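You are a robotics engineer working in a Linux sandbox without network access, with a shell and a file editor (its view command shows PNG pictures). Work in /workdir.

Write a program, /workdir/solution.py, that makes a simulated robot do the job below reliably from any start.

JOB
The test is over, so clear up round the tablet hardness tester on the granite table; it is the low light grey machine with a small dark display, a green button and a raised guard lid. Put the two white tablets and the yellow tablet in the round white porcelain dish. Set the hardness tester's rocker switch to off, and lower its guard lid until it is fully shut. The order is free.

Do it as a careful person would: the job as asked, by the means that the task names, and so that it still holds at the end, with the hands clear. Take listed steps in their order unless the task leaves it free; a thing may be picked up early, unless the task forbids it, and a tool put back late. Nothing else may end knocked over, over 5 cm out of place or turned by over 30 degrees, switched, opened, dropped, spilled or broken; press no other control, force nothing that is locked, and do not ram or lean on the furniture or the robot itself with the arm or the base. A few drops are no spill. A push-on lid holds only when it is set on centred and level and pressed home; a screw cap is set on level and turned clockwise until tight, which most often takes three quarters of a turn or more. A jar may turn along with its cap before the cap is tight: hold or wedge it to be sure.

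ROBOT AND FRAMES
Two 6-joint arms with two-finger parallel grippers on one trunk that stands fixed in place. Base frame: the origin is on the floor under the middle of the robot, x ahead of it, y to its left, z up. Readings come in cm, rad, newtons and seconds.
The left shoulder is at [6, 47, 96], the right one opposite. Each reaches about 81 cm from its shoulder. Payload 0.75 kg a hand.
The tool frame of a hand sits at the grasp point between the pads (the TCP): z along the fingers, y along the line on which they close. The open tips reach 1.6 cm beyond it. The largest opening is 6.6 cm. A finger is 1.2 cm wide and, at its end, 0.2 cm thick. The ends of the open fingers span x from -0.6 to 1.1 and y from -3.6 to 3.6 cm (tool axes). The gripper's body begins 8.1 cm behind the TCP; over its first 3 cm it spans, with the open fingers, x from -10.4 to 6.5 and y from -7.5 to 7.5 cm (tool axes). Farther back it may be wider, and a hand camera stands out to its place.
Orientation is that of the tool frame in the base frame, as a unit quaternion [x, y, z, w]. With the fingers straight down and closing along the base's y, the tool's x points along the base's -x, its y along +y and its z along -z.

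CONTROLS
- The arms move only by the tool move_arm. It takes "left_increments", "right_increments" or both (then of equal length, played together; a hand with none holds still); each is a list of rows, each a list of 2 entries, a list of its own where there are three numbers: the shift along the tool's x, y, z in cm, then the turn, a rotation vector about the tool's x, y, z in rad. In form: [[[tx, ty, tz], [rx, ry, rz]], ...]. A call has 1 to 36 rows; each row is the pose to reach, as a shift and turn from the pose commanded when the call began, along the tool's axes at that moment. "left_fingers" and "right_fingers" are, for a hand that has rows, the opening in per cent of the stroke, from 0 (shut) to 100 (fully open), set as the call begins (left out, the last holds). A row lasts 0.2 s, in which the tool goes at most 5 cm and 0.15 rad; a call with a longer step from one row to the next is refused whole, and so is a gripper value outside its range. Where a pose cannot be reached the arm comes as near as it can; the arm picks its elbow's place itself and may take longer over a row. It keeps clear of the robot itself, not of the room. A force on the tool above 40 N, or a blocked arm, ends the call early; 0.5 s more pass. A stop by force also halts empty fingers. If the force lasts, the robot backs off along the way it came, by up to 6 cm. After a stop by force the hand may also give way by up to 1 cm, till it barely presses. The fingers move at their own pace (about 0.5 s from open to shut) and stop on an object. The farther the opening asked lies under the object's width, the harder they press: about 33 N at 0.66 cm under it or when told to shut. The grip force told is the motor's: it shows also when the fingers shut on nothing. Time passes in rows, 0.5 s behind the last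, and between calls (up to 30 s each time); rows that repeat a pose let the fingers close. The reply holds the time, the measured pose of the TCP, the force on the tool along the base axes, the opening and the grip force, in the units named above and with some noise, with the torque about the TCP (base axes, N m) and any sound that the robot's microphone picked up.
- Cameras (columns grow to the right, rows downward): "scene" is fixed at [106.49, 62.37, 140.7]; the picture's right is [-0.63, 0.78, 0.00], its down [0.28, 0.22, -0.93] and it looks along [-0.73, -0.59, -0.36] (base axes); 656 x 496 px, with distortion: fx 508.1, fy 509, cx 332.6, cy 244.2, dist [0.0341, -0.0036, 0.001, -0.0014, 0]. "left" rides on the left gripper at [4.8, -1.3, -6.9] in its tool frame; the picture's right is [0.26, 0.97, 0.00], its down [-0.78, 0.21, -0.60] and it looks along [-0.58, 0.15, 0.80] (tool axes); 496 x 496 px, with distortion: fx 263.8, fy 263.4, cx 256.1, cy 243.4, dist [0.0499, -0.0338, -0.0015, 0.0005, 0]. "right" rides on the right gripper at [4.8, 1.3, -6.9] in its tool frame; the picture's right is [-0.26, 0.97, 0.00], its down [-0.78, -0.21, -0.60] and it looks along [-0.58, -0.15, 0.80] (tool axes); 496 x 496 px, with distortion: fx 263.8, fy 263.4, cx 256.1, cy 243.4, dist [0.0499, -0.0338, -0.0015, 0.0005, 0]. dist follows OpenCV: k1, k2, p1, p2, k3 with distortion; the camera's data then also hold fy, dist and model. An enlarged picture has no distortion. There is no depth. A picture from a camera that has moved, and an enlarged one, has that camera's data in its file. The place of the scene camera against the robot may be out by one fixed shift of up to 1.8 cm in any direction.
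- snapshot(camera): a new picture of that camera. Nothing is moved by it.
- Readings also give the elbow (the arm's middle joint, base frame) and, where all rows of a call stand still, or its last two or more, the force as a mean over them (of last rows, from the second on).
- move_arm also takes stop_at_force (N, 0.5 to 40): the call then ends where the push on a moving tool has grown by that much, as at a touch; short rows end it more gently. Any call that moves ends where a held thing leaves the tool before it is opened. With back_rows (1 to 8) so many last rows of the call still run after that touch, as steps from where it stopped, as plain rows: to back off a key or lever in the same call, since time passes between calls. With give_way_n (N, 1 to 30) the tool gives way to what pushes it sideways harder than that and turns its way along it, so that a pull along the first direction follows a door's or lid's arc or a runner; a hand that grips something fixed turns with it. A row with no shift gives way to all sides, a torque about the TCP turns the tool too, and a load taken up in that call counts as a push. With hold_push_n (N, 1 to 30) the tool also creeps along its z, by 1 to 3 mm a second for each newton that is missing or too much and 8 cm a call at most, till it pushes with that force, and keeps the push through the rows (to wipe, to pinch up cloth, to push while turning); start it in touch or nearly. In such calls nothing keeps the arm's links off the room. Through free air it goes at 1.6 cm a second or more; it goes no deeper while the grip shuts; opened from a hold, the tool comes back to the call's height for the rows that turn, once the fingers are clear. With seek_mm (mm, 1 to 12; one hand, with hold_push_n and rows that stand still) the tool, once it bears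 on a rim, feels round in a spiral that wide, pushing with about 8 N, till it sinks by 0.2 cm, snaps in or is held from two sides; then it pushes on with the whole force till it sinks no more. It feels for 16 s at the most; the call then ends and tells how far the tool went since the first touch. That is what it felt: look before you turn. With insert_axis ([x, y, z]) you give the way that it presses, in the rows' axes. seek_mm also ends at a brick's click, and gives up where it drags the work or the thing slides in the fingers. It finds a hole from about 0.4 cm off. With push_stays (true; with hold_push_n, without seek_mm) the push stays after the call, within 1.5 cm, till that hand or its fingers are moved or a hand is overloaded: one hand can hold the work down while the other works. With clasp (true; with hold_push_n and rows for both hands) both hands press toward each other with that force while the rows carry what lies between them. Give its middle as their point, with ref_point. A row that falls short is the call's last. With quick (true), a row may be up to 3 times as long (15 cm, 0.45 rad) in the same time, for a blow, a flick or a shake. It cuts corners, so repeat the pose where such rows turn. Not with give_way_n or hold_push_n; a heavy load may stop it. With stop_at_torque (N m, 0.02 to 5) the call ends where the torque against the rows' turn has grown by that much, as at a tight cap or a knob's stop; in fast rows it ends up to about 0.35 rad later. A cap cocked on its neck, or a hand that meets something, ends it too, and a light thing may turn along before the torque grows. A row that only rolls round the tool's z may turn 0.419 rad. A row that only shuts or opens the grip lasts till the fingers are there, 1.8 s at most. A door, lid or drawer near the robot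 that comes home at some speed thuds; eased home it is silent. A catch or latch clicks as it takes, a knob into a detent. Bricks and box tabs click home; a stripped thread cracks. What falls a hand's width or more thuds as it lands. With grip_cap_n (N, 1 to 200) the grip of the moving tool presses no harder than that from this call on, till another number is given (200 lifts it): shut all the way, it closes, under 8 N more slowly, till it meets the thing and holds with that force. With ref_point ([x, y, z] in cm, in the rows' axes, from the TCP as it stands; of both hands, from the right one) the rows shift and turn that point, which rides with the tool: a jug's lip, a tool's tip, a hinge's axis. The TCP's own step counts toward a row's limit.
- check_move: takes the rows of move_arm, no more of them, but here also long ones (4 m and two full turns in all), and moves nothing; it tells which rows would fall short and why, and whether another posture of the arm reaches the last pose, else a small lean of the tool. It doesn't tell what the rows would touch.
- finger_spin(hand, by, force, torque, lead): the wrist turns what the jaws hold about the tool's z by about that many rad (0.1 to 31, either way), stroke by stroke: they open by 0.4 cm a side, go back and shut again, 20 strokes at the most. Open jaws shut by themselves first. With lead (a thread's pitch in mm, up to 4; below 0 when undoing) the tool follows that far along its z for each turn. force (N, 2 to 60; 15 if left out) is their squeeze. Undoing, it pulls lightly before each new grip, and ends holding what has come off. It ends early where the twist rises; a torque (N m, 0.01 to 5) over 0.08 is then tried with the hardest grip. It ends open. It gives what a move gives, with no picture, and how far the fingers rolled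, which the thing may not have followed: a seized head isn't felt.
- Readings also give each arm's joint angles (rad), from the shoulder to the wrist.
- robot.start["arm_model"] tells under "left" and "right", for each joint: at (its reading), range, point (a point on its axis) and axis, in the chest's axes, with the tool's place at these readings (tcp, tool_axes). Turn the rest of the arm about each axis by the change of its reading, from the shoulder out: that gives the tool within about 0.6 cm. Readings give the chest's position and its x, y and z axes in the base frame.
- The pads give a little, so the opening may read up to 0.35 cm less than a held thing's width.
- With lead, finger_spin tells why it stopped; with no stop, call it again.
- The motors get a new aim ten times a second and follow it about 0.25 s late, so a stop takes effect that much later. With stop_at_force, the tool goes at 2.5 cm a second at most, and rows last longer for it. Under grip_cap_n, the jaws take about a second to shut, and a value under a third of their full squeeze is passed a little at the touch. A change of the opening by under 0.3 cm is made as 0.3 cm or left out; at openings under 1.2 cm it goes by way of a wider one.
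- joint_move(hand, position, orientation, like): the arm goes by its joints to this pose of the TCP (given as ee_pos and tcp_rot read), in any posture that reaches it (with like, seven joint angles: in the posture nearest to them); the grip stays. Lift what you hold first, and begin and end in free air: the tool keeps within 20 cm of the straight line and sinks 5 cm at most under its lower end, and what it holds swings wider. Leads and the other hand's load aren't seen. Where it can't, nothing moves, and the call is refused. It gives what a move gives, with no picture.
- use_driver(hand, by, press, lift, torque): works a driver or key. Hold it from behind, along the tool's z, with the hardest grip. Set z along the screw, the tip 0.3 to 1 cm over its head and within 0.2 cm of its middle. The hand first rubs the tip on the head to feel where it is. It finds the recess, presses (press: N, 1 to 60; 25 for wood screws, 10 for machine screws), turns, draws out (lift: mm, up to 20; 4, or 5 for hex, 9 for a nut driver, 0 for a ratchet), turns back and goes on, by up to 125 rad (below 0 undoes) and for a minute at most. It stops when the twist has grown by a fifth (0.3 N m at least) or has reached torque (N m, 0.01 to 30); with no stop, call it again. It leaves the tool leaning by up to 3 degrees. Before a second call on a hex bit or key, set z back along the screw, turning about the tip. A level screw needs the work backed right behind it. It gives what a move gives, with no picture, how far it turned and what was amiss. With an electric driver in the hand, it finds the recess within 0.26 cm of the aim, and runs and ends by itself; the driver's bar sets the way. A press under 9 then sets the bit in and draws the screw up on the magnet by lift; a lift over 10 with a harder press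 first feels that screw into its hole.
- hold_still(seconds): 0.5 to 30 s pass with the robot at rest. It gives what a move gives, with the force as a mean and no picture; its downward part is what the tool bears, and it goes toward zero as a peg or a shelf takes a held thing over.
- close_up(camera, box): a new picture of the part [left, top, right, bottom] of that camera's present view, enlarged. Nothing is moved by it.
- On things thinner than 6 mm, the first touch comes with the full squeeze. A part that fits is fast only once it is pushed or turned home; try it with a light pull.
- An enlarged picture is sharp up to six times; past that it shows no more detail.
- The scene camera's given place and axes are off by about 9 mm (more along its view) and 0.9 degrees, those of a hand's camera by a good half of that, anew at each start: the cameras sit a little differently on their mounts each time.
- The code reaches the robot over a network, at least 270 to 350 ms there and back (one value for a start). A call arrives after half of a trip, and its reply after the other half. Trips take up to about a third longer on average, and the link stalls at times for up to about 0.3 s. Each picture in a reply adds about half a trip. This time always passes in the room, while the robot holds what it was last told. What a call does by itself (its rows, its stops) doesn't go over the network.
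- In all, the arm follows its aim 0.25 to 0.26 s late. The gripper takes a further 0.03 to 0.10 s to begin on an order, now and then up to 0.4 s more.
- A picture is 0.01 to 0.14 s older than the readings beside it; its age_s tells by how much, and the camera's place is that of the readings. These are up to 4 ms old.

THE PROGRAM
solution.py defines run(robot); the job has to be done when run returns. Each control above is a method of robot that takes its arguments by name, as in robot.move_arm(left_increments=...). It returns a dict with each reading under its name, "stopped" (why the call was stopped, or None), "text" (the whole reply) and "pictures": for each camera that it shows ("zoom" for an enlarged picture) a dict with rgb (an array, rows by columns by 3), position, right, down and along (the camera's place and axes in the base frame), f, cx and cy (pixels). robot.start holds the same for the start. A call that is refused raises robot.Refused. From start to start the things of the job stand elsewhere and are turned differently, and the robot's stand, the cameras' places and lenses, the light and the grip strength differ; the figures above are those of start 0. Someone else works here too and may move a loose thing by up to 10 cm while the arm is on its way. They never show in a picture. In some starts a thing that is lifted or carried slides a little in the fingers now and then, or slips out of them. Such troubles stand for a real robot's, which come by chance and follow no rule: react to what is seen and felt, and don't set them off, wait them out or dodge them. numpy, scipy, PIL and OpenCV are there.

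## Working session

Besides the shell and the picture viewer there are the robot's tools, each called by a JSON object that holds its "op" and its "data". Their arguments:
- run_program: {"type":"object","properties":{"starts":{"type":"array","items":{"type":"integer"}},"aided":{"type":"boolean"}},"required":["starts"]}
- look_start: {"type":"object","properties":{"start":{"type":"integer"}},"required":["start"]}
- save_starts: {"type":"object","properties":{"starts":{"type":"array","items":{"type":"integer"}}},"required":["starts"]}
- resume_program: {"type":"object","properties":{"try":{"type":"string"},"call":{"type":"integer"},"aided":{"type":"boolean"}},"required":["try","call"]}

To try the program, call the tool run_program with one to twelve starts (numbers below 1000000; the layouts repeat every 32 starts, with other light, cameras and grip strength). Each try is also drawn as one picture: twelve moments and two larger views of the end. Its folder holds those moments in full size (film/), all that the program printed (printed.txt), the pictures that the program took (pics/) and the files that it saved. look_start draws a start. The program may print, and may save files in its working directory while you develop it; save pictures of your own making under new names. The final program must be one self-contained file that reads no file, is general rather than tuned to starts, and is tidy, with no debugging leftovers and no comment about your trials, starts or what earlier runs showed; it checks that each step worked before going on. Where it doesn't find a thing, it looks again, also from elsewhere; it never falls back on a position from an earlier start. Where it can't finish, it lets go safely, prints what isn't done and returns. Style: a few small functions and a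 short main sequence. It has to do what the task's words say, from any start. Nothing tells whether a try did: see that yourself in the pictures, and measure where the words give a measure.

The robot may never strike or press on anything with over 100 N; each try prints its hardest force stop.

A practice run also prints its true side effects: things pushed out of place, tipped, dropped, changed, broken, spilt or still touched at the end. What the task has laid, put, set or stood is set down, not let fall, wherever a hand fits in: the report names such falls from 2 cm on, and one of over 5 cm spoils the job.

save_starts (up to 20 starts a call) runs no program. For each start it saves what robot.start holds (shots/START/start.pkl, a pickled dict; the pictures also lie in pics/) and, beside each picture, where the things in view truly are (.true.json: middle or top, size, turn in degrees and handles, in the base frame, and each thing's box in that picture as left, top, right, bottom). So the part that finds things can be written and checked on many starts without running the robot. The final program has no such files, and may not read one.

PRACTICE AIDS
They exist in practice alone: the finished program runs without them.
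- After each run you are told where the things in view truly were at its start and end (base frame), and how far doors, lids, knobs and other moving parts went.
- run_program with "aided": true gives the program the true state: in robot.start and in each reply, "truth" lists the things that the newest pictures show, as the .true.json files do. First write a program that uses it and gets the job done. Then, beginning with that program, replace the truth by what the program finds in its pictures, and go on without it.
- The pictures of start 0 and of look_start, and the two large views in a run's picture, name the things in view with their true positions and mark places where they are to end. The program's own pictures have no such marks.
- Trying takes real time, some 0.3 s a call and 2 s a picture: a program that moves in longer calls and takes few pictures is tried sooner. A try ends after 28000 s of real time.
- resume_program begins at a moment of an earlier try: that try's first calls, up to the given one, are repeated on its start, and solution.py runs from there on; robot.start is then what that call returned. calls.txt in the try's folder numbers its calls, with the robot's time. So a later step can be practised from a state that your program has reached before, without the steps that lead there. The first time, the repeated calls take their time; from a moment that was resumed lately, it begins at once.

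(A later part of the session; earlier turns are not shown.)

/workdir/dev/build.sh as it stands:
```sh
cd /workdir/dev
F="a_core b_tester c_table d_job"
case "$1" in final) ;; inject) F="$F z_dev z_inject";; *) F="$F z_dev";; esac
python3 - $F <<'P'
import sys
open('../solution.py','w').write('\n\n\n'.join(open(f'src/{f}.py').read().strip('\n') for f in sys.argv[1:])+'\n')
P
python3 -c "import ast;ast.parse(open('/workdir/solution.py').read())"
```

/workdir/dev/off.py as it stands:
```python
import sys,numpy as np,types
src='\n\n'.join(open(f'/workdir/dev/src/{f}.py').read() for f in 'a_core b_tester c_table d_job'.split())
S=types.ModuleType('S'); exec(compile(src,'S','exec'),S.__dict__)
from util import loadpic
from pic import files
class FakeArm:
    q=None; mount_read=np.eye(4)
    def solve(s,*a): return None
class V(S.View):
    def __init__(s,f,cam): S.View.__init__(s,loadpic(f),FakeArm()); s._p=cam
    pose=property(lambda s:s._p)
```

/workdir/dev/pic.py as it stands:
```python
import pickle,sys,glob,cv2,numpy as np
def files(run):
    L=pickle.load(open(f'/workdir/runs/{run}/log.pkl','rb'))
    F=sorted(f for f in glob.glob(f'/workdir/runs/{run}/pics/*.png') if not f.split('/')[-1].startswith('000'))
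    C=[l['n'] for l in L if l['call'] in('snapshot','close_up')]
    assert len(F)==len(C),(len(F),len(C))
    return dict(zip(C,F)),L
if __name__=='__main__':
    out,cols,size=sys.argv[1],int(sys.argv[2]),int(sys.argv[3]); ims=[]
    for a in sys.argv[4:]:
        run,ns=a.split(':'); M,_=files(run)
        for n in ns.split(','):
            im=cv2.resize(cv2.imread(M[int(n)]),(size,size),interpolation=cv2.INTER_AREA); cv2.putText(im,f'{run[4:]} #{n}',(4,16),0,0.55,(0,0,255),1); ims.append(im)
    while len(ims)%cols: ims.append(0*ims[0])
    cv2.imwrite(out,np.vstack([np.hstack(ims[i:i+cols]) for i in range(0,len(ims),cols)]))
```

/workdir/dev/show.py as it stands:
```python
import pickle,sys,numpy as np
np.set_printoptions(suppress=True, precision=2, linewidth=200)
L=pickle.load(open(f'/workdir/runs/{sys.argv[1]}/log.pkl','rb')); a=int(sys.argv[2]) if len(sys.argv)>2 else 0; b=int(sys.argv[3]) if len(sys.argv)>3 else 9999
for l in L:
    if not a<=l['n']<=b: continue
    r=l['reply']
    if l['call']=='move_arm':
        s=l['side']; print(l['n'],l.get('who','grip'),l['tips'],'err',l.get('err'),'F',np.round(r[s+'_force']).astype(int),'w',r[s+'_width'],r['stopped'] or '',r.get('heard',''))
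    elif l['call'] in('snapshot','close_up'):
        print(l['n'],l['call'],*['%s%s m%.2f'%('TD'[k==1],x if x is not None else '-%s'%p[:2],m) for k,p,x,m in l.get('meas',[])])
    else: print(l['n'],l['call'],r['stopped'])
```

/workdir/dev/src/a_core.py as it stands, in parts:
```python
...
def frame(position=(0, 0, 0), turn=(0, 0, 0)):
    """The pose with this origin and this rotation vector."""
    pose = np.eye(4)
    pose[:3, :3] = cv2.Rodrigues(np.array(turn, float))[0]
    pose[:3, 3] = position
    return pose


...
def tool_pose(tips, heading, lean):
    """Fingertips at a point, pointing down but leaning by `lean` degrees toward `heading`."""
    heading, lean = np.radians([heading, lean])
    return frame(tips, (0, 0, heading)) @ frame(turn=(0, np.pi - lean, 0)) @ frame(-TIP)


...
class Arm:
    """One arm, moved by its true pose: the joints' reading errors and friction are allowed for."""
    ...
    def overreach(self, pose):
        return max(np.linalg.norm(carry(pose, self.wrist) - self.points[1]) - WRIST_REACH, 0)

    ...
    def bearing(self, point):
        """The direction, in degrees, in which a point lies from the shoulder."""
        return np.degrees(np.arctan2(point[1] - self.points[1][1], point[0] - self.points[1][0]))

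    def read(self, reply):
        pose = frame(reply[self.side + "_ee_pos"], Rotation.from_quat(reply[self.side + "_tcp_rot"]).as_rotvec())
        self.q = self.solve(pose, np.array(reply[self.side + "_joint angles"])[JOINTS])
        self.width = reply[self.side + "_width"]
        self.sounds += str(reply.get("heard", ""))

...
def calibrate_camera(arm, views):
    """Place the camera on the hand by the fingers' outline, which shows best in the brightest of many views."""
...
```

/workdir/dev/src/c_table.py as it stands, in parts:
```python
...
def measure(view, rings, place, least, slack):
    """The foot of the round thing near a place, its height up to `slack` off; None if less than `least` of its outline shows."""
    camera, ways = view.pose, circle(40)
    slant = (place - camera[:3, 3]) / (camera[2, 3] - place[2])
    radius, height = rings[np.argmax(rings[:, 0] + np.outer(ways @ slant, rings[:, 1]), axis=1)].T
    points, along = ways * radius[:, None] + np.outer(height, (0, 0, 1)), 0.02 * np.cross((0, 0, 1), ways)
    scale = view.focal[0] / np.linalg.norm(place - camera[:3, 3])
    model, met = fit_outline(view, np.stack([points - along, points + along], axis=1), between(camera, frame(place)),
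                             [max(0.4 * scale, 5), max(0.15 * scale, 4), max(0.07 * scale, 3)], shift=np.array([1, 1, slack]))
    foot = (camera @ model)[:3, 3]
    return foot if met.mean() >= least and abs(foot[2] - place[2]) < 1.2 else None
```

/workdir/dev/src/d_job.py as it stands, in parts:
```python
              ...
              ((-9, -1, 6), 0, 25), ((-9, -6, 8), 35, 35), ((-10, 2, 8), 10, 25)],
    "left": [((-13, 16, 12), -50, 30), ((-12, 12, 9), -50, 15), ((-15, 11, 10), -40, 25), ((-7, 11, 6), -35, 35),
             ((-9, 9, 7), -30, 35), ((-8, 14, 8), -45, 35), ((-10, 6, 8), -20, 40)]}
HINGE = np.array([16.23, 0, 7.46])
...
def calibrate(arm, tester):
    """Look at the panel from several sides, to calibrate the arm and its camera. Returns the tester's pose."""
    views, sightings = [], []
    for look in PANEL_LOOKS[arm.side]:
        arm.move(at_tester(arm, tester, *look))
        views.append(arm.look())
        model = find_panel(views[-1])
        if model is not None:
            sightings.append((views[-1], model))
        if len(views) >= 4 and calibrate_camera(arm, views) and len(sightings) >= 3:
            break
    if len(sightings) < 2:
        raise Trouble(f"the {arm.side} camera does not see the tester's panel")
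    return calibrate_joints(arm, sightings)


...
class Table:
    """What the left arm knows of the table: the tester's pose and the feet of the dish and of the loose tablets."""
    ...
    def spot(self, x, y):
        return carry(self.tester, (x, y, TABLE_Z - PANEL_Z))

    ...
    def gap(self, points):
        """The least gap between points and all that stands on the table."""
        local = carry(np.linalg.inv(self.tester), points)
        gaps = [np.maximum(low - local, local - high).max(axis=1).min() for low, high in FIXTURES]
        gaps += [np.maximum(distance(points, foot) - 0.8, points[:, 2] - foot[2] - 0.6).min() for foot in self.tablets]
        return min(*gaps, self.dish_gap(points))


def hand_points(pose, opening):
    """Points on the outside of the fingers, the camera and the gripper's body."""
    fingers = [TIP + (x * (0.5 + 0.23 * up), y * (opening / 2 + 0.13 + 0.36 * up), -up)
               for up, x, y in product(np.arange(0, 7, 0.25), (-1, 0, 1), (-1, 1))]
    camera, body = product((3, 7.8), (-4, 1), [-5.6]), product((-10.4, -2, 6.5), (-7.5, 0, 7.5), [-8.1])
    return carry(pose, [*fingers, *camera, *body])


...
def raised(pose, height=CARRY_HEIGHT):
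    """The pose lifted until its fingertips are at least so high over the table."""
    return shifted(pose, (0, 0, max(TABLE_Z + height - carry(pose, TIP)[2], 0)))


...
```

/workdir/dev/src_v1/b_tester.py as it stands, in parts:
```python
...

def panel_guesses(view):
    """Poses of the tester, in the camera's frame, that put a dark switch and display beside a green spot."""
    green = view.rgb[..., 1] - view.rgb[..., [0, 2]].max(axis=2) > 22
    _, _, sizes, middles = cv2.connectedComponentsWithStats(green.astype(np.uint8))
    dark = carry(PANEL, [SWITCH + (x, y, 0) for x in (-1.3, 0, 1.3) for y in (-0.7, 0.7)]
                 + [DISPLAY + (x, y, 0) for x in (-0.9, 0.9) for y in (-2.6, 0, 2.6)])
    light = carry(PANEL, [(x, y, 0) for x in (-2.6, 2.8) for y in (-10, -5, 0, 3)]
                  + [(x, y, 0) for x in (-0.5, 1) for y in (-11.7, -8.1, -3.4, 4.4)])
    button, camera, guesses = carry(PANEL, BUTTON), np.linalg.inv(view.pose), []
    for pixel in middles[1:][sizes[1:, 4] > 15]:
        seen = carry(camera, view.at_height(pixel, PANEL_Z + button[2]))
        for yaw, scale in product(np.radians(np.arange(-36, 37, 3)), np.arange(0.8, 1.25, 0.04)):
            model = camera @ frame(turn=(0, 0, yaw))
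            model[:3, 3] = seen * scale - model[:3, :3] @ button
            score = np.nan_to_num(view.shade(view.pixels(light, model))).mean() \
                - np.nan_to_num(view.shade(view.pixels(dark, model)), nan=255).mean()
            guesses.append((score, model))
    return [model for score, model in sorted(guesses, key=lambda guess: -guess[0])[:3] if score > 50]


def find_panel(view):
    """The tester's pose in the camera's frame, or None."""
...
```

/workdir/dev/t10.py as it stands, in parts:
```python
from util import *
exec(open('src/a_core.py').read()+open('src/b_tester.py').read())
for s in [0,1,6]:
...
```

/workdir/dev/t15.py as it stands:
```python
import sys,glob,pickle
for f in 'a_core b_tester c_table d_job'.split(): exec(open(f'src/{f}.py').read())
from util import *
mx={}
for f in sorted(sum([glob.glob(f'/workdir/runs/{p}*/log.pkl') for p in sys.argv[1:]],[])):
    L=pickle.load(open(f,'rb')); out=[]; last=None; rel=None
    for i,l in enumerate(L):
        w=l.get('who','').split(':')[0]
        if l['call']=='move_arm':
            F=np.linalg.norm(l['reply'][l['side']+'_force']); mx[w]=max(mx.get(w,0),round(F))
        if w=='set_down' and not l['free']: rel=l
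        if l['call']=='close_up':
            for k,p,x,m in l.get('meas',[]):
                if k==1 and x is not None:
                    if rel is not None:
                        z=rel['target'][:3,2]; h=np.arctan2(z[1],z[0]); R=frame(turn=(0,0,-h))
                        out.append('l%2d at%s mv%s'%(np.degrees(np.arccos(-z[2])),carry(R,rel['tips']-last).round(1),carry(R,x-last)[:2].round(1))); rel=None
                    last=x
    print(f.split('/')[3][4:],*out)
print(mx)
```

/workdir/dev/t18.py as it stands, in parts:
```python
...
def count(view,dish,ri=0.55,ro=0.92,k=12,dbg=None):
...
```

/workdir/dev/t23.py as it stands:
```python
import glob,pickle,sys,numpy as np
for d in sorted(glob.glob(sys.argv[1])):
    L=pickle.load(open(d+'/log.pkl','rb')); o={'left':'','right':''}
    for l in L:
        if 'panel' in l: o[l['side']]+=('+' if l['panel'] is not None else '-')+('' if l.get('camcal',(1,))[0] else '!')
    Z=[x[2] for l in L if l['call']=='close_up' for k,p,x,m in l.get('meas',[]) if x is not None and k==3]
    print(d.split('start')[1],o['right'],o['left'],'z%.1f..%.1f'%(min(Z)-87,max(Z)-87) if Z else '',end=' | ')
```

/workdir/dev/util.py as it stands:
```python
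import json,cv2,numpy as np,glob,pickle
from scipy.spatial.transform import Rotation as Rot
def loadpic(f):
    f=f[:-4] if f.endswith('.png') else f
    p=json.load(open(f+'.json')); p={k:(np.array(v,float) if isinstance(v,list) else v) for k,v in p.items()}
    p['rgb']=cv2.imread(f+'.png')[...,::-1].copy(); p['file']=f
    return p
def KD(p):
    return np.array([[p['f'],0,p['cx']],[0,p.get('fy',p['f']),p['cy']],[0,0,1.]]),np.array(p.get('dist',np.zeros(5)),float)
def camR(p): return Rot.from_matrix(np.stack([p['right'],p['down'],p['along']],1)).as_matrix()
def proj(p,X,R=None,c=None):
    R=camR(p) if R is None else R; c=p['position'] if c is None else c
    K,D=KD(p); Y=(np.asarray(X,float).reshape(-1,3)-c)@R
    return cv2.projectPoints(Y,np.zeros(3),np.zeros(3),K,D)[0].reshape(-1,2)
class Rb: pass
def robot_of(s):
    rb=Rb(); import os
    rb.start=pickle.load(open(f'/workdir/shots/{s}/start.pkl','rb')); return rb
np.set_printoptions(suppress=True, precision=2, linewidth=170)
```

```bash
cd /workdir/dev; python3 - <<'E'
def sub(f,a,b):
    s=open('/workdir/dev/src/'+f).read(); assert s.count(a)==1,(f,a); open('/workdir/dev/src/'+f,'w').write(s.replace(a,b))
sub('b_tester.py','''def panel_guesses(view):
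    """Poses of the tester, in the camera's frame, that put a dark switch and display beside a green spot."""
    green = view.rgb[..., 1] - view.rgb[..., [0, 2]].max(axis=2) > 22
    _, _, sizes, middles = cv2.connectedComponentsWithStats(green.astype(np.uint8))
''','''def green_spots(view):
    """The pixels that are most clearly greener than their surroundings."""
    green = view.rgb[..., 1] - view.rgb[..., [0, 2]].max(axis=2)
    green = gaussian_filter(green, 3) - gaussian_filter(green, 12)
    peaks = (green == maximum_filter(green, 21)) & (green > 4)
    return np.argwhere(peaks)[np.argsort(-green[peaks])[:8], ::-1]


def panel_guesses(view):
    """Poses of the tester, in the camera's frame, that put a dark switch and display beside a green spot."""
''')
sub('b_tester.py','for pixel in middles[1:][sizes[1:, 4] > 15]:','for pixel in green_spots(view):')
sub('d_job.py','''    "left": [((-13, 16, 12), -50, 30), ((-12, 12, 9), -50, 15), ((-15, 11, 10), -40, 25), ((-7, 11, 6), -35, 35),
             ((-9, 9, 7), -30, 35), ((-8, 14, 8), -45, 35), ((-10, 6, 8), -20, 40)]}''','''    "left": [((-14, 11, 14), -60, 10), ((-14, 11, 14), -60, 40), ((-17, 8, 8), -40, 40), ((-14, 5, 8), -40, 10),
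             ((-7, 11, 6), -35, 35), ((-15, 11, 10), -40, 25), ((-9, 9, 7), -30, 35), ((-17, 11, 11), -50, 10)]}''')
sub('d_job.py','if len(views) >= 4 and calibrate_camera(arm, views) and len(sightings) >= 3:','if len(views) >= 5 and calibrate_camera(arm, views) and len(sightings) >= 4:')
sub('d_job.py','if len(sightings) < 2:','if not sightings:')
sub('c_table.py','abs(foot[2] - place[2]) < 1.2','abs(foot[2] - place[2]) < 2')
E
cat > t27.py <<'E'
from off import *
import glob,time
from multiprocessing import Pool
def one(d):
    run=d.split('/')[-1]; M,L=files(run); o={'left':'','right':''}; worst=0; t=time.time(); n=0
    for l in [l for l in L if 'panel' in l]:
        m=S.find_panel(V(M[l['n']],l['cam'])); n+=1
        o[l['side']]+={(1,1):'+',(0,0):'-',(1,0):'N',(0,1):'L'}[m is not None,l['panel'] is not None]
        if m is not None and l['panel'] is not None: worst=max(worst,np.linalg.norm((m-l['panel'])[:3,3]))
    return '%s %s %s %.2f'%(run[-2:],o['right'],o['left'],worst)
print(*Pool(4).map(one,sorted(glob.glob(sys.argv[1]))),sep=' | ')
E
nproc; time python3 t27.py '/workdir/runs/01[135]_*'
```

```text
2
34 +++++ N++---+ 0.07 | 35 +++++ -N+-N-+ 0.00 | 36 +++++ -N+---+ 0.00 | 37 +++++ +++- 0.11 | 38 +++++ N++-+ 0.00 | 39 +++++ N+++ 0.37 | 40 +++++ +++- 0.00 | 41 +++++ N++---+ 0.14 | 42 +++++ N++---+ 0.46 | 43 +++++ -++-+ 0.00 | 44 +++++ N++---+ 0.00 | 45 +++++ N++---+ 0.00 | 46 +++++ N++-+ 0.00 | 47 +++++ N++-+ 0.00 | 48 +++++ -++---+ 0.00 | 49 +++++ --+---+ 0.00 | 50 +++++ +++- 0.00 | 51 +++++ +++- 0.00 | 52 +++++ +++- 0.00 | 53 +++++ +++- 0.00 | 54 +++++ -N+---+ 0.00 | 55 +++++ N++---+ 0.02 | 56 +++++ +++- 0.00 | 57 +++++ N-+---+ 0.00 | 58 +++++ N++-+ 0.07 | 59 +++++ N++-N-+ 0.00 | 60 +++++ N++---+ 0.00 | 61 +++++ N++---+ 0.43 | 62 +++++ +++- 0.00 | 63 +++++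 +++- 0.00 | 76 +++++ N++-+ 0.01 | 82 +++++ -++---N 0.00
real	0m57.653s
user	1m51.116s
sys	0m1.164s
```

```bash
cd /workdir/dev; sh build.sh
```

```text
(no output)
```

{"op": "run_program", "data": {"starts": [64,65,66,67,68,69,70,71,72,73,74,75]}}

```text
start 64: the program ran to its end; ended at 175 s after 96 calls; force stops 0; side effects: none; picture: runs/017_start64/film.png
truly, at the start (base frame, cm): tablet middle [63.3, 21.5, 87.3], turned 173.0 degrees; evaporating dish middle [61.0, 8.0, 88.6], turned -78.0 degrees; tablet middle [51.6, 24.2, 87.3], turned -111.0 degrees; tablet middle [52.9, 30.5, 87.3], turned 100.0 degrees; hardness tester power switch middle [52.6, -30.0, 93.0], turned to 7.0 degrees (shut -7.0, open 7.0); hardness tester guard lid middle [64.4, -18.9, 107.1], turned to 59.7 degrees (shut 0.0, open 100.0); hardness tester test button middle [52.5, -25.5, 92.8], slid to -0.0 (shut 0.0, open 0.2); hardness tester jaw middle [62.0, -21.8, 96.8], slid to 0.0 (shut 0.0, open 4.0)
truly, at the end (base frame, cm): tablet middle [61.6, 7.7, 87.7], turned 159.0 degrees; evaporating dish middle [60.7, 8.2, 88.6], turned -80.0 degrees; tablet middle [60.8, 9.2, 87.7], turned -130.0 degrees; tablet middle [59.9, 7.7, 87.7], turned 105.0 degrees; hardness tester power switch middle [52.6, -30.0, 93.0], turned to -7.0 degrees (shut -7.0, open 7.0); hardness tester guard lid middle [60.4, -18.9, 99.8], turned to -0.0 degrees (shut 0.0, open 100.0)
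truly, parts that move: hardness tester power switch turns from -7 (shut) to 7 (open) degrees: 7 at the start, -7 to 7 on the way, -7 at the end; hardness tester guard lid turns from 0 (shut) to 100 (open) degrees: 59.7 at the start, -0 to 59.7 on the way, -0 at the end; hardness tester test button slides from 0 (shut) to 2 (open) mm: -0 at the start, -0 to -0 on the way, -0 at the end; hardness tester jaw slides from 0 (shut) to 40 (open) mm: 0 at the start, 0 to 0 on the way, 0 at the end; centrifuge speed knob turns from 0 (shut) to 210 (open) degrees: 0 at the start, 0 to 0 on the way, 0 at the end; sieve shaker power switch turns from -7 (shut) to 7 (open) degrees: -7 at the start, -7 to -7 on the way, -7 at the end; blue pedestal top drawer slides from 0 (shut) to 400 (open) mm: 0 at the start, 0 to 0 on the way, 0 at the end; blue pedestal second drawer slides from 0 (shut) to 400 (open) mm: 0 at the start, 0 to 0 on the way, 0 at the end
Done.

start 65: the program ran to its end; ended at 176 s after 95 calls; force stops 0; side effects: none; picture: runs/017_start65/film.png
truly, at the start (base frame, cm): tablet middle [45.9, 37.5, 87.3], turned -65.0 degrees; evaporating dish middle [52.8, 26.9, 88.6], turned -95.0 degrees; tablet middle [54.7, 46.1, 87.3], turned -167.0 degrees; tablet middle [51.3, 36.0, 87.3], turned 116.0 degrees; hardness tester power switch middle [47.6, -15.0, 93.0], turned to 7.0 degrees (shut -7.0, open 7.0); hardness tester guard lid middle [59.4, -3.9, 107.1], turned to 59.7 degrees (shut 0.0, open 100.0)
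truly, at the end (base frame, cm): tablet middle [53.3, 26.6, 87.7], turned -73.0 degrees; evaporating dish middle [52.6, 27.3, 88.6], turned -97.0 degrees; tablet middle [51.8, 26.7, 87.7], turned 171.0 degrees; tablet middle [52.7, 28.4, 87.7], turned 110.0 degrees; hardness tester guard lid middle [55.4, -3.9, 99.8], turned to -0.0 degrees (shut 0.0, open 100.0)
truly, parts that move: hardness tester power switch turns from -7 (shut) to 7 (open) degrees: 7 at the start, -7 to 7 on the way, -7 at the end; hardness tester guard lid turns from 0 (shut) to 100 (open) degrees: 59.7 at the start, -0 to 59.7 on the way, -0 at the end; hardness tester jaw slides from 0 (shut) to 40 (open) mm: 0 at the start, 0 to 0 on the way, 0 at the end; hardness tester test button slides from 0 (shut) to 2 (open) mm: -0 at the start, -0 to -0 on the way, -0 at the end; sieve shaker power switch turns from -7 (shut) to 7 (open) degrees: -7 at the start, -7 to -7 on the way, -7 at the end; centrifuge speed knob turns from 0 (shut) to 210 (open) degrees: 0 at the start, 0 to 0 on the way, 0 at the end; blue pedestal top drawer slides from 0 (shut) to 400 (open) mm: 0 at the start, 0 to 0 on the way, 0 at the end; blue pedestal second drawer slides from 0 (shut) to 400 (open) mm: 0 at the start, 0 to 0 on the way, 0 at the end
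Done.

start 66: the program ran to its end; ended at 200 s after 109 calls; force stops 0; side effects: none; picture: runs/017_start66/film.png
truly, at the start (base frame, cm): tablet middle [60.6, 36.4, 87.3], turned 128.0 degrees; evaporating dish middle [49.1, 19.5, 88.6], turned 40.0 degrees; tablet middle [68.0, 32.9, 87.3], turned 112.0 degrees; tablet middle [58.1, 46.5, 87.3], turned 116.0 degrees; hardness tester power switch middle [47.6, -15.0, 93.0], turned to 7.0 degrees (shut -7.0, open 7.0); hardness tester guard lid middle [59.4, -3.9, 107.1], turned to 59.7 degrees (shut 0.0, open 100.0)
truly, at the end (base frame, cm): tablet middle [49.8, 19.2, 87.7], turned 94.0 degrees; evaporating dish middle [49.1, 19.6, 88.6], turned 38.0 degrees; tablet middle [47.9, 19.7, 87.8], turned 83.0 degrees; tablet middle [49.1, 20.7, 87.7], turned 87.0 degrees; hardness tester power switch middle [47.6, -15.0, 93.0], turned to -7.0 degrees (shut -7.0, open 7.0); hardness tester guard lid middle [55.4, -3.9, 99.8], turned to -0.0 degrees (shut 0.0, open 100.0)
truly, parts that move: hardness tester power switch turns from -7 (shut) to 7 (open) degrees: 7 at the start, -7 to 7 on the way, -7 at the end; hardness tester guard lid turns from 0 (shut) to 100 (open) degrees: 59.7 at the start, -0 to 59.7 on the way, -0 at the end; hardness tester jaw slides from 0 (shut) to 40 (open) mm: 0 at the start, 0 to 0 on the way, 0 at the end; hardness tester test button slides from 0 (shut) to 2 (open) mm: -0 at the start, -0 to -0 on the way, -0 at the end; centrifuge speed knob turns from 0 (shut) to 210 (open) degrees: 0 at the start, 0 to 0 on the way, 0 at the end; sieve shaker power switch turns from -7 (shut) to 7 (open) degrees: -7 at the start, -7 to -7 on the way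, -7 at the end; blue pedestal top drawer slides from 0 (shut) to 400 (open) mm: 0 at the start, 0 to 0 on the way, 0 at the end; sieve shaker timer knob turns from 0 (shut) to 240 (open) degrees: 0 at the start, 0 to 0 on the way, 0 at the end
Cannot pick up: the hand cannot get to [68. 33. 87.]
count 2
Done.

start 67: the program ran to its end; ended at 173 s after 95 calls; force stops 0; side effects: none; picture: runs/017_start67/film.png
truly, at the start (base frame, cm): tablet middle [56.8, 24.9, 87.3], turned -162.0 degrees; evaporating dish middle [52.0, 15.8, 88.6], turned -113.0 degrees; tablet middle [60.9, 24.4, 87.3], turned 126.0 degrees; tablet middle [50.4, 34.1, 87.3], turned -17.0 degrees; hardness tester power switch middle [47.6, -15.0, 93.0], turned to 7.0 degrees (shut -7.0, open 7.0); hardness tester guard lid middle [59.4, -3.9, 107.1], turned to 59.7 degrees (shut 0.0, open 100.0)
truly, at the end (base frame, cm): tablet middle [52.1, 16.7, 87.7], turned -163.0 degrees; evaporating dish middle [52.1, 15.7, 88.6], turned -125.0 degrees; tablet middle [52.8, 15.1, 87.7], turned 84.0 degrees; tablet middle [51.2, 15.4, 88.0], turned -34.0 degrees; hardness tester power switch middle [47.6, -15.0, 93.0], turned to -7.0 degrees (shut -7.0, open 7.0); hardness tester guard lid middle [55.4, -3.9, 99.8], turned to -0.0 degrees (shut 0.0, open 100.0)
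truly, parts that move: hardness tester power switch turns from -7 (shut) to 7 (open) degrees: 7 at the start, -7 to 7 on the way, -7 at the end; hardness tester guard lid turns from 0 (shut) to 100 (open) degrees: 59.7 at the start, -0 to 59.7 on the way, -0 at the end; hardness tester test button slides from 0 (shut) to 2 (open) mm: -0 at the start, -0 to -0 on the way, -0 at the end; hardness tester jaw slides from 0 (shut) to 40 (open) mm: 0 at the start, 0 to 0 on the way, 0 at the end; sieve shaker timer knob turns from 0 (shut) to 240 (open) degrees: 0 at the start, 0 to 0 on the way, 0 at the end; sieve shaker amplitude knob turns from 0 (shut) to 180 (open) degrees: 0 at the start, 0 to 0 on the way, 0 at the end; sieve shaker power switch turns from -7 (shut) to 7 (open) degrees: -7 at the start, -7 to -7 on the way, -7 at the end
Done.

start 68: the program ran to its end; ended at 203 s after 111 calls; force stops 0; side effects: none; picture: runs/017_start68/film.png
truly, at the start (base frame, cm): tablet middle [47.4, 32.9, 87.3], turned -108.0 degrees; evaporating dish middle [48.1, 24.6, 88.6], turned -48.0 degrees; tablet middle [55.9, 45.2, 87.3], turned 34.0 degrees; tablet middle [52.1, 33.8, 87.3], turned 144.0 degrees; hardness tester power switch middle [47.6, -15.0, 93.0], turned to 7.0 degrees (shut -7.0, open 7.0); hardness tester guard lid middle [59.4, -3.9, 107.1], turned to 59.7 degrees (shut 0.0, open 100.0)
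truly, at the end (base frame, cm): tablet middle [48.8, 24.3, 87.7], turned -118.0 degrees; evaporating dish middle [47.9, 24.8, 88.6], turned -45.0 degrees; tablet middle [46.9, 24.4, 88.0], turned 12.0 degrees; tablet middle [47.5, 25.7, 87.7], turned 135.0 degrees; hardness tester power switch middle [47.6, -15.0, 93.0], turned to -7.0 degrees (shut -7.0, open 7.0); hardness tester guard lid middle [55.4, -3.9, 99.8], turned to -0.0 degrees (shut 0.0, open 100.0)
truly, parts that move: hardness tester power switch turns from -7 (shut) to 7 (open) degrees: 7 at the start, -7 to 7 on the way, -7 at the end; hardness tester guard lid turns from 0 (shut) to 100 (open) degrees: 59.7 at the start, -0 to 59.7 on the way, -0 at the end; hardness tester jaw slides from 0 (shut) to 40 (open) mm: 0 at the start, 0 to 0 on the way, 0 at the end; hardness tester test button slides from 0 (shut) to 2 (open) mm: -0 at the start, -0 to -0 on the way, -0 at the end; sieve shaker power switch turns from -7 (shut) to 7 (open) degrees: -7 at the start, -7 to -7 on the way, -7 at the end; centrifuge speed knob turns from 0 (shut) to 210 (open) degrees: 0 at the start, 0 to 0 on the way, 0 at the end; blue pedestal top drawer slides from 0 (shut) to 400 (open) mm: 0 at the start, 0 to 0 on the way, 0 at the end; sieve shaker timer knob turns from 0 (shut) to 240 (open) degrees: 0 at the start, 0 to 0 on the way, 0 at the end
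Done.

start 69: the program ran to its end; ended at 179 s after 95 calls; force stops 0; side effects: none; picture: runs/017_start69/film.png
truly, at the start (base frame, cm): tablet middle [50.3, 18.8, 87.3], turned -172.0 degrees; evaporating dish middle [59.4, 24.6, 88.6], turned 8.0 degrees; tablet middle [58.7, 46.4, 87.3], turned -35.0 degrees; tablet middle [45.2, 40.7, 87.3], turned 116.0 degrees; hardness tester power switch middle [47.6, -15.0, 93.0], turned to 7.0 degrees (shut -7.0, open 7.0); hardness tester guard lid middle [59.4, -3.9, 107.1], turned to 59.7 degrees (shut 0.0, open 100.0)
truly, at the end (base frame, cm): tablet middle [60.0, 23.8, 87.7], turned -160.0 degrees; evaporating dish middle [59.2, 24.2, 88.6], turned 7.0 degrees; tablet middle [58.9, 25.3, 87.7], turned -57.0 degrees; tablet middle [58.4, 23.8, 87.7], turned 90.0 degrees; hardness tester power switch middle [47.6, -15.0, 93.0], turned to -7.0 degrees (shut -7.0, open 7.0); hardness tester guard lid middle [55.4, -3.9, 99.8], turned to -0.0 degrees (shut 0.0, open 100.0)
truly, parts that move: hardness tester power switch turns from -7 (shut) to 7 (open) degrees: 7 at the start, -7 to 7 on the way, -7 at the end; hardness tester guard lid turns from 0 (shut) to 100 (open) degrees: 59.7 at the start, -0 to 59.7 on the way, -0 at the end; hardness tester test button slides from 0 (shut) to 2 (open) mm: -0 at the start, -0 to -0 on the way, -0 at the end; hardness tester jaw slides from 0 (shut) to 40 (open) mm: 0 at the start, 0 to 0 on the way, 0 at the end; centrifuge speed knob turns from 0 (shut) to 210 (open) degrees: 0 at the start, 0 to 0 on the way, 0 at the end; sieve shaker timer knob turns from 0 (shut) to 240 (open) degrees: 0 at the start, 0 to 0 on the way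, 0 at the end; sieve shaker amplitude knob turns from 0 (shut) to 180 (open) degrees: 0 at the start, 0 to 0 on the way, 0 at the end; blue pedestal top drawer slides from 0 (shut) to 400 (open) mm: 0 at the start, 0 to 0 on the way, 0 at the end
Done.

start 70: the program ran to its end; ended at 190 s after 107 calls; force stops 0; side effects: none; picture: runs/017_start70/film.png
truly, at the start (base frame, cm): tablet middle [57.3, 32.3, 87.3], turned -61.0 degrees; evaporating dish middle [66.0, 24.2, 88.6], turned 83.0 degrees; tablet middle [62.2, 36.5, 87.3], turned 14.0 degrees; tablet middle [47.0, 27.9, 87.3], turned -45.0 degrees; hardness tester power switch middle [47.6, -15.0, 93.0], turned to 7.0 degrees (shut -7.0, open 7.0); hardness tester guard lid middle [59.4, -3.9, 107.1], turned to 59.7 degrees (shut 0.0, open 100.0)
truly, at the end (base frame, cm): tablet middle [65.5, 25.5, 87.7], turned -70.0 degrees; evaporating dish middle [65.7, 24.6, 88.6], turned 84.0 degrees; tablet middle [66.5, 24.2, 87.7], turned -5.0 degrees; tablet middle [65.2, 23.9, 88.0], turned -46.0 degrees; hardness tester power switch middle [47.6, -15.0, 93.0], turned to -7.0 degrees (shut -7.0, open 7.0); hardness tester guard lid middle [55.4, -3.9, 99.8], turned to -0.0 degrees (shut 0.0, open 100.0)
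truly, parts that move: hardness tester power switch turns from -7 (shut) to 7 (open) degrees: 7 at the start, -7 to 7 on the way, -7 at the end; hardness tester guard lid turns from 0 (shut) to 100 (open) degrees: 59.7 at the start, -0 to 59.7 on the way, -0 at the end; hardness tester jaw slides from 0 (shut) to 40 (open) mm: 0 at the start, 0 to 0 on the way, 0 at the end; hardness tester test button slides from 0 (shut) to 2 (open) mm: -0 at the start, -0 to -0 on the way, -0 at the end; sieve shaker power switch turns from -7 (shut) to 7 (open) degrees: -7 at the start, -7 to -7 on the way, -7 at the end; sieve shaker timer knob turns from 0 (shut) to 240 (open) degrees: 0 at the start, 0 to 0 on the way, 0 at the end; sieve shaker amplitude knob turns from 0 (shut) to 180 (open) degrees: 0 at the start, 0 to 0 on the way, 0 at the end; blue pedestal top drawer slides from 0 (shut) to 400 (open) mm: 0 at the start, 0 to 0 on the way, 0 at the end
count 2
count 2
Done.

start 71: the program ran to its end; ended at 160 s after 91 calls; force stops 0; side effects: none; picture: runs/017_start71/film.png
truly, at the start (base frame, cm): tablet middle [50.5, 31.7, 87.3], turned 19.0 degrees; evaporating dish middle [58.9, 31.3, 88.6], turned 121.0 degrees; tablet middle [54.0, 40.3, 87.3], turned -82.0 degrees; tablet middle [49.0, 39.5, 87.3], turned -153.0 degrees; hardness tester power switch middle [47.6, -15.0, 93.0], turned to 7.0 degrees (shut -7.0, open 7.0); hardness tester guard lid middle [59.4, -3.9, 107.1], turned to 59.7 degrees (shut 0.0, open 100.0)
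truly, at the end (base frame, cm): tablet middle [59.9, 30.7, 87.7], turned 24.0 degrees; evaporating dish middle [59.0, 31.2, 88.6], turned 120.0 degrees; tablet middle [58.9, 32.3, 87.7], turned -89.0 degrees; tablet middle [58.3, 30.8, 87.7], turned -155.0 degrees; hardness tester power switch middle [47.6, -15.0, 93.0], turned to -7.0 degrees (shut -7.0, open 7.0); hardness tester guard lid middle [55.4, -3.9, 99.8], turned to -0.0 degrees (shut 0.0, open 100.0)
truly, parts that move: hardness tester power switch turns from -7 (shut) to 7 (open) degrees: 7 at the start, -7 to 7 on the way, -7 at the end; hardness tester guard lid turns from 0 (shut) to 100 (open) degrees: 59.7 at the start, -0 to 59.7 on the way, -0 at the end; hardness tester test button slides from 0 (shut) to 2 (open) mm: -0 at the start, -0 to -0 on the way, -0 at the end; hardness tester jaw slides from 0 (shut) to 40 (open) mm: 0 at the start, 0 to 0 on the way, 0 at the end; tapped density tester ten taps button slides from 0 (shut) to 2 (open) mm: -0 at the start, -0 to -0 on the way, -0 at the end; sieve shaker timer knob turns from 0 (shut) to 240 (open) degrees: 0 at the start, 0 to 0 on the way, 0 at the end; sieve shaker power switch turns from -7 (shut) to 7 (open) degrees: -7 at the start, -7 to -7 on the way, -7 at the end
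Done.

start 72: the program ran to its end; ended at 186 s after 96 calls; force stops 0; side effects: none; picture: runs/017_start72/film.png
truly, at the start (base frame, cm): tablet middle [52.9, 32.8, 87.3], turned -19.0 degrees; evaporating dish middle [55.3, 15.1, 88.6], turned -47.0 degrees; tablet middle [47.5, 37.9, 87.3], turned -30.0 degrees; tablet middle [56.4, 44.8, 87.3], turned -113.0 degrees; hardness tester power switch middle [47.6, -15.0, 93.0], turned to 7.0 degrees (shut -7.0, open 7.0); hardness tester guard lid middle [59.4, -3.9, 107.1], turned to 59.7 degrees (shut 0.0, open 100.0)
truly, at the end (base frame, cm): tablet middle [56.9, 14.8, 87.7], turned -56.0 degrees; evaporating dish middle [55.9, 15.3, 88.6], turned -66.0 degrees; tablet middle [56.2, 16.4, 87.7], turned -45.0 degrees; tablet middle [55.0, 14.9, 87.7], turned -140.0 degrees; hardness tester power switch middle [47.6, -15.0, 93.0], turned to -7.0 degrees (shut -7.0, open 7.0); hardness tester guard lid middle [55.4, -3.9, 99.8], turned to -0.0 degrees (shut 0.0, open 100.0)
truly, parts that move: hardness tester power switch turns from -7 (shut) to 7 (open) degrees: 7 at the start, -7 to 7 on the way, -7 at the end; hardness tester guard lid turns from 0 (shut) to 100 (open) degrees: 59.7 at the start, -0 to 59.7 on the way, -0 at the end; hardness tester jaw slides from 0 (shut) to 40 (open) mm: 0 at the start, 0 to 0 on the way, 0 at the end; hardness tester test button slides from 0 (shut) to 2 (open) mm: -0 at the start, -0 to -0 on the way, -0 at the end; tapped density tester ten taps button slides from 0 (shut) to 2 (open) mm: -0 at the start, -0 to -0 on the way, -0 at the end; centrifuge speed knob turns from 0 (shut) to 210 (open) degrees: 0 at the start, 0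 to 0 on the way, 0 at the end; sieve shaker power switch turns from -7 (shut) to 7 (open) degrees: -7 at the start, -7 to -7 on the way, -7 at the end; sieve shaker timer knob turns from 0 (shut) to 240 (open) degrees: 0 at the start, 0 to 0 on the way, 0 at the end
Done.

start 73: the program ran to its end; ended at 187 s after 97 calls; force stops 0; side effects: none; picture: runs/017_start73/film.png
truly, at the start (base frame, cm): tablet middle [59.9, 24.9, 87.3], turned -140.0 degrees; evaporating dish middle [48.5, 20.3, 88.6], turned -162.0 degrees; tablet middle [56.9, 33.5, 87.3], turned -168.0 degrees; tablet middle [54.6, 43.7, 87.3], turned 85.0 degrees; hardness tester power switch middle [47.6, -15.0, 93.0], turned to 7.0 degrees (shut -7.0, open 7.0); hardness tester guard lid middle [59.4, -3.9, 107.1], turned to 59.7 degrees (shut 0.0, open 100.0)
truly, at the end (base frame, cm): tablet middle [48.8, 20.0, 87.7], turned -165.0 degrees; evaporating dish middle [48.3, 20.4, 88.6], turned -161.0 degrees; tablet middle [48.0, 21.4, 87.7], turned 175.0 degrees; tablet middle [47.3, 20.0, 88.0], turned 53.0 degrees; hardness tester power switch middle [47.6, -15.0, 93.0], turned to -7.0 degrees (shut -7.0, open 7.0); hardness tester guard lid middle [55.4, -3.9, 99.8], turned to -0.0 degrees (shut 0.0, open 100.0)
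truly, parts that move: hardness tester power switch turns from -7 (shut) to 7 (open) degrees: 7 at the start, -7 to 7 on the way, -7 at the end; hardness tester guard lid turns from 0 (shut) to 100 (open) degrees: 59.7 at the start, -0 to 59.7 on the way, -0 at the end; hardness tester test button slides from 0 (shut) to 2 (open) mm: -0 at the start, -0 to -0 on the way, -0 at the end; hardness tester jaw slides from 0 (shut) to 40 (open) mm: 0 at the start, 0 to 0 on the way, 0 at the end; centrifuge speed knob turns from 0 (shut) to 210 (open) degrees: 0 at the start, 0 to 0 on the way, 0 at the end; sieve shaker timer knob turns from 0 (shut) to 240 (open) degrees: 0 at the start, 0 to 0 on the way, 0 at the end; blue pedestal top drawer slides from 0 (shut) to 400 (open) mm: 0 at the start, 0 to 0 on the way, 0 at the end; sieve shaker power switch turns from -7 (shut) to 7 (open) degrees: -7 at the start, -7 to -7 on the way, -7 at the end
Done.

start 74: the program ran to its end; ended at 186 s after 103 calls; force stops 0; side effects: none; picture: runs/017_start74/film.png
truly, at the start (base frame, cm): tablet middle [52.9, 33.6, 87.3], turned 101.0 degrees; evaporating dish middle [48.7, 25.3, 88.6], turned -2.0 degrees; tablet middle [45.0, 41.4, 87.3], turned 29.0 degrees; tablet middle [60.7, 28.0, 87.3], turned 30.0 degrees; hardness tester power switch middle [47.6, -15.0, 93.0], turned to 7.0 degrees (shut -7.0, open 7.0); hardness tester guard lid middle [59.4, -3.9, 107.1], turned to 59.7 degrees (shut 0.0, open 100.0)
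truly, at the end (base frame, cm): tablet middle [49.2, 25.3, 87.7], turned 91.0 degrees; evaporating dish middle [48.5, 25.5, 88.6], turned 1.0 degrees; tablet middle [47.6, 25.2, 87.7], turned 12.0 degrees; tablet middle [48.3, 26.6, 87.7], turned 5.0 degrees; hardness tester guard lid middle [55.4, -3.9, 99.8], turned to -0.0 degrees (shut 0.0, open 100.0)
truly, parts that move: hardness tester power switch turns from -7 (shut) to 7 (open) degrees: 7 at the start, -7 to 7 on the way, -7 at the end; hardness tester guard lid turns from 0 (shut) to 100 (open) degrees: 59.7 at the start, -0 to 59.7 on the way, -0 at the end; hardness tester test button slides from 0 (shut) to 2 (open) mm: -0 at the start, -0 to -0 on the way, -0 at the end; hardness tester jaw slides from 0 (shut) to 40 (open) mm: 0 at the start, 0 to 0 on the way, 0 at the end; centrifuge speed knob turns from 0 (shut) to 210 (open) degrees: 0 at the start, 0 to 0 on the way, 0 at the end; sieve shaker power switch turns from -7 (shut) to 7 (open) degrees: -7 at the start, -7 to -7 on the way, -7 at the end; sieve shaker timer knob turns from 0 (shut) to 240 (open) degrees: 0 at the start, 0 to 0 on the way, 0 at the end; blue pedestal top drawer slides from 0 (shut) to 400 (open) mm: 0 at the start, 0 to 0 on the way, 0 at the end
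Done.

start 75: the program ran to its end; ended at 173 s after 93 calls; force stops 0; side effects: none; picture: runs/017_start75/film.png
truly, at the start (base frame, cm): tablet middle [46.5, 36.5, 87.3], turned 146.0 degrees; evaporating dish middle [50.3, 20.2, 88.6], turned -120.0 degrees; tablet middle [51.1, 43.3, 87.3], turned -174.0 degrees; tablet middle [60.8, 42.2, 87.3], turned -94.0 degrees; hardness tester power switch middle [47.6, -15.0, 93.0], turned to 7.0 degrees (shut -7.0, open 7.0); hardness tester guard lid middle [59.4, -3.9, 107.1], turned to 59.7 degrees (shut 0.0, open 100.0)
truly, at the end (base frame, cm): tablet middle [51.0, 19.5, 87.7], turned 132.0 degrees; evaporating dish middle [50.2, 20.1, 88.6], turned -119.0 degrees; tablet middle [49.3, 19.8, 87.7], turned 162.0 degrees; tablet middle [50.0, 21.2, 87.7], turned -135.0 degrees; hardness tester power switch middle [47.6, -15.0, 93.0], turned to -7.0 degrees (shut -7.0, open 7.0); hardness tester guard lid middle [55.4, -3.9, 99.8], turned to -0.0 degrees (shut 0.0, open 100.0)
truly, parts that move: hardness tester power switch turns from -7 (shut) to 7 (open) degrees: 7 at the start, -7 to 7 on the way, -7 at the end; hardness tester guard lid turns from 0 (shut) to 100 (open) degrees: 59.7 at the start, -0 to 59.7 on the way, -0 at the end; hardness tester test button slides from 0 (shut) to 2 (open) mm: -0 at the start, -0 to -0 on the way, -0 at the end; hardness tester jaw slides from 0 (shut) to 40 (open) mm: 0 at the start, 0 to 0 on the way, 0 at the end; tapped density tester ten taps button slides from 0 (shut) to 2 (open) mm: -0 at the start, -0 to -0 on the way, -0 at the end; centrifuge speed knob turns from 0 (shut) to 210 (open) degrees: 0 at the start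, 0 to 0 on the way, 0 at the end; blue pedestal top drawer slides from 0 (shut) to 400 (open) mm: 0 at the start, 0 to 0 on the way, 0 at the end; sieve shaker power switch turns from -7 (shut) to 7 (open) degrees: -7 at the start, -7 to -7 on the way, -7 at the end
Done.
```

```bash
cd /workdir/dev; python3 t23.py '/workdir/runs/017_*'; echo; python3 t15.py 017; python3 show.py 017_start72 54 96 | grep -v pick_up | cut -c1-130; cat > t28.py <<'E'
from off import *
from util import robot_of
arm=S.Arm(robot_of(0),'left')
table=S.Table(S.frame((47.47,-5,S.PANEL_Z))); table.dish=np.array([49,19.5,87])
for x in (66,67,68,69,70,71):
    p=np.array([x,33,87.2]); o=[]
    for lean in (21,27,33,39,45):
        pose=S.tool_pose(p,arm.bearing(p),lean); P=S.hand_points(pose,3.2)
        o.append('%d: over %.1f room %.1f'%(lean,arm.overreach(S.raised(pose)),table.gap(P)))
    print(x,*o,sep='  ')
E
python3 t28.py
```

```text
64 ++++++ +++++ z-0.2..0.1 | 65 ++++++ ++++- z-0.2..-0.0 | 66 ++++++ ++++- z-0.4..-0.1 | 67 ++++++ -+++-+ z-0.2..-0.1 | 68 ++++++ -+++-+ z-0.0..0.2 | 69 ++++++ ++++- z-0.2..-0.0 | 70 ++++++ ++++- z-0.0..0.2 | 71 ++++++ ++++- z-0.3..0.0 | 72 ++++++ ++++- z-0.2..0.0 | 73 ++++++ ++++- z-0.3..-0.1 | 74 ++++++ ++++- z-0.3..-0.2 | 75 ++++++ ++++- z-0.3..-0.2 | 
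start64 l36 at[1.3 0.  1. ] mv[0. 0.] l36 at[-0.3  0.8  1.5] mv[-0.3  0.2] l36 at[-0.3 -0.8  2. ] mv[-0.2 -0.2]
start65 l 9 at[1.1 0.  0.9] mv[0.1 0.1] l 9 at[-0.5  1.   1.1] mv[-0.2  0.4] l 9 at[-0.5 -1.   1.2] mv[-0.2 -0.1]
start66 l 9 at[ 1.  -0.1  1. ] mv[-0. -0.] l 9 at[-0.4  0.7  1.3] mv[0.  0.3] l 9 at[-0.5 -0.8  1.4] mv[-0.   0.1]
start67 l 9 at[ 1.1 -0.1  0.9] mv[ 0.3 -0.1] l 9 at[-0.5  0.9  1.2] mv[-0.1  0.3] l 9 at[-0.5 -0.9  1.3] mv[-0.  -0.1]
start68 l 9 at[1.1 0.1 0.9] mv[0.1 0.2] l 9 at[-0.6  0.8  1.3] mv[-0.2  0.3] l 9 at[-0.6 -1.   1.3] mv[-0.2 -0.3]
start69 l11 at[ 1.1 -0.   0.8] mv[ 0.1 -0.1] l11 at[-0.4  0.8  1.2] mv[-0.   0.1] l11 at[-0.5 -0.9  1.2] mv[-0.1 -0.3]
start70 l27 at[ 1.3 -0.1  0.9] mv[ 0. -0.] l27 at[-0.1  0.8  1.3] mv[-0.3  0.4] l27 at[-0.  -0.9  1.4] mv[-0.2 -0.1]
start71 l 9 at[1.1 0.1 1. ] mv[0.1 0.1] l 9 at[-0.5  0.7  1. ] mv[-0.1  0.1] l 9 at[-0.4 -0.8  1.2] mv[ 0.1 -0.3]
start72 l11 at[1.1 0.1 0.8] mv[0.7 0.2] l11 at[-0.4  0.9  1.4] mv[-0.1  0.3] l15 at[-0.4 -0.9  1.2] mv[-0.1 -0.2]
start73 l 9 at[ 0.9 -0.1  1. ] mv[-0.  0.] l 9 at[-0.6  0.7  1.2] mv[-0.1  0.1] l 9 at[-0.5 -0.9  1.2] mv[-0.1 -0.1]
start74 l 9 at[ 1.  -0.   0.9] mv[0. 0.] l 9 at[-0.5  1.   1.3] mv[-0.2  0.3] l 9 at[-0.5 -0.9  1.3] mv[-0.  -0.2]
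start75 l 9 at[ 1.  -0.1  0.8] mv[ 0.1 -0.1] l 9 at[-0.5  0.9  1.4] mv[-0.1  0.1] l 9 at[-0.5 -0.8  1.3] mv[-0.1 -0.1]
{'find_tester': 14, 'calibrate': 31, 'line_up': 30, 'press_till_click': 36, '<genexpr>': 29, 'shut_lid': 25, 'withdraw': 15, 'survey': 30, 'pick_up': 29, '': 21, 'rise': 30, 'put_in_dish': 28, 'set_down': 33, 'count_in_dish': 28}
55 close_up T[53.08 32.32 86.96] m1.00
57 close_up T[53.09 32.33 87.01] m1.00
59 grip [53.26 32.39 87.34] err None F [ 3 -1  8] w 1.5  
60 rise:673 [53.4  32.47 92.02] err [0.14 0.07 0.52] F [ 0 -1 -8] w 1.5  
61 put_in_dish:717 [55.34 14.45 91.8 ] err [ 0.08 -0.03  0.27] F [-22  16  -4] w 1.5  
62 close_up D[55.3 14.6 86.9] m0.78
63 set_down:693 [56.32 14.2  91.48] err [ 0.02  0.02 -0.02] F [-26  17  -4] w 1.5  
64 set_down:693 [56.32 14.29 87.67] err [ 0.02  0.12 -0.13] F [ 16 -11  11] w 1.47  
65 grip [56.29 14.25 87.71] err None F [-7  4 -2] w 1.98  
66 rise:673 [56.35 14.33 92.48] err [ 0.06  0.08 -0.02] F [-25  16  -6] w 1.98  
68 close_up T[47.71 37.43 86.94] m1.00
70 close_up T[47.72 37.45 87.03] m1.00
72 grip [47.81 37.57 87.16] err None F [3 1 7] w 1.5  
73 rise:673 [47.87 37.59 91.67] err [0.05 0.02 0.17] F [ 2 -1 -9] w 1.47  
74 put_in_dish:717 [55.46 14.66 91.44] err [ 0.09  0.1  -0.06] F [-21  15  -4] w 1.47  
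75 close_up D[56.06 14.48 86.92] m0.72
76 set_down:693 [56.16 15.45 91.56] err [-0.01  0.03  0.06] F [-24  14  -4] w 1.47  
77 set_down:693 [56.18 15.47 88.32] err [ 0.01  0.05 -0.01] F [2 0 5] w 1.47  
78 grip [56.17 15.38 88.1 ] err None F [-13   9   1] w 1.98  
79 rise:673 [56.23 15.39 92.91] err [0.06 0.01 0.41] F [ 0  1 -8] w 1.98  
81 close_up T[56.64 44.24 87.02] m1.00
83 close_up T[56.66 44.27 87.05] m0.97
85 grip [56.82 44.42 87.2 ] err None F [-2  2  5] w 1.5  
86 rise:673 [56.96 44.41 91.9 ] err [ 0.14 -0.02  0.4 ] F [ 4  0 -8] w 1.5  
87 put_in_dish:717 [56.18 14.29 91.81] err [ 0.02 -0.13  0.25] F [-15  10  -2] w 1.47  
88 close_up D[56.1  14.8  86.93] m0.78
89 set_down:693 [55.39 14.27 91.8 ] err [ 0.07 -0.03  0.3 ] F [ 25 -16   2] w 1.47  
90 set_down:693 [55.23 14.25 88.11] err [-0.09 -0.04 -0.25] F [ 4 -2  6] w 1.47  
91 grip [55.2  14.27 88.12] err None F [-16  12   1] w 1.89  
92 rise:673 [55.19 14.24 92.57] err [-0.01 -0.03  0.07] F [ 1  0 -8] w 1.98  
93 count_in_dish:728 [53.42 16.49 99.57] err [-0.03 -0.01  0.03] F [ 0  0 -8] w 6.56  
94 close_up D[55.9  14.72 86.89] m1.00
95 close_up
96 withdraw:765 [ 29.82  47.04 113.97] err [ 0.1   0.04 -0.25] F [ 3 -1 -7] w 6.56  
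66  21: over 0.0 room 0.1  27: over 0.0 room 0.7  33: over 0.0 room 1.1  39: over 0.0 room 1.4  45: over 0.0 room 1.6
67  21: over 0.0 room 0.1  27: over 0.0 room 0.7  33: over 0.0 room 1.1  39: over 0.0 room 1.4  45: over 0.0 room 1.6
68  21: over 0.8 room 0.1  27: over 0.0 room 0.7  33: over 0.0 room 0.7  39: over 0.0 room 0.7  45: over 0.0 room 0.7
69  21: over 1.7 room -0.4  27: over 0.0 room -0.3  33: over 0.0 room -0.3  39: over 0.0 room -0.3  45: over 0.0 room -0.3
70  21: over 2.7 room -1.4  27: over 0.4 room -1.3  33: over 0.0 room -1.3  39: over 0.0 room -1.3  45: over 0.0 room -1.2
71  21: over 3.6 room -2.4  27: over 1.4 room -2.3  33: over 0.0 room -2.3  39: over 0.0 room -2.3  45: over 0.0 room -2.2
```

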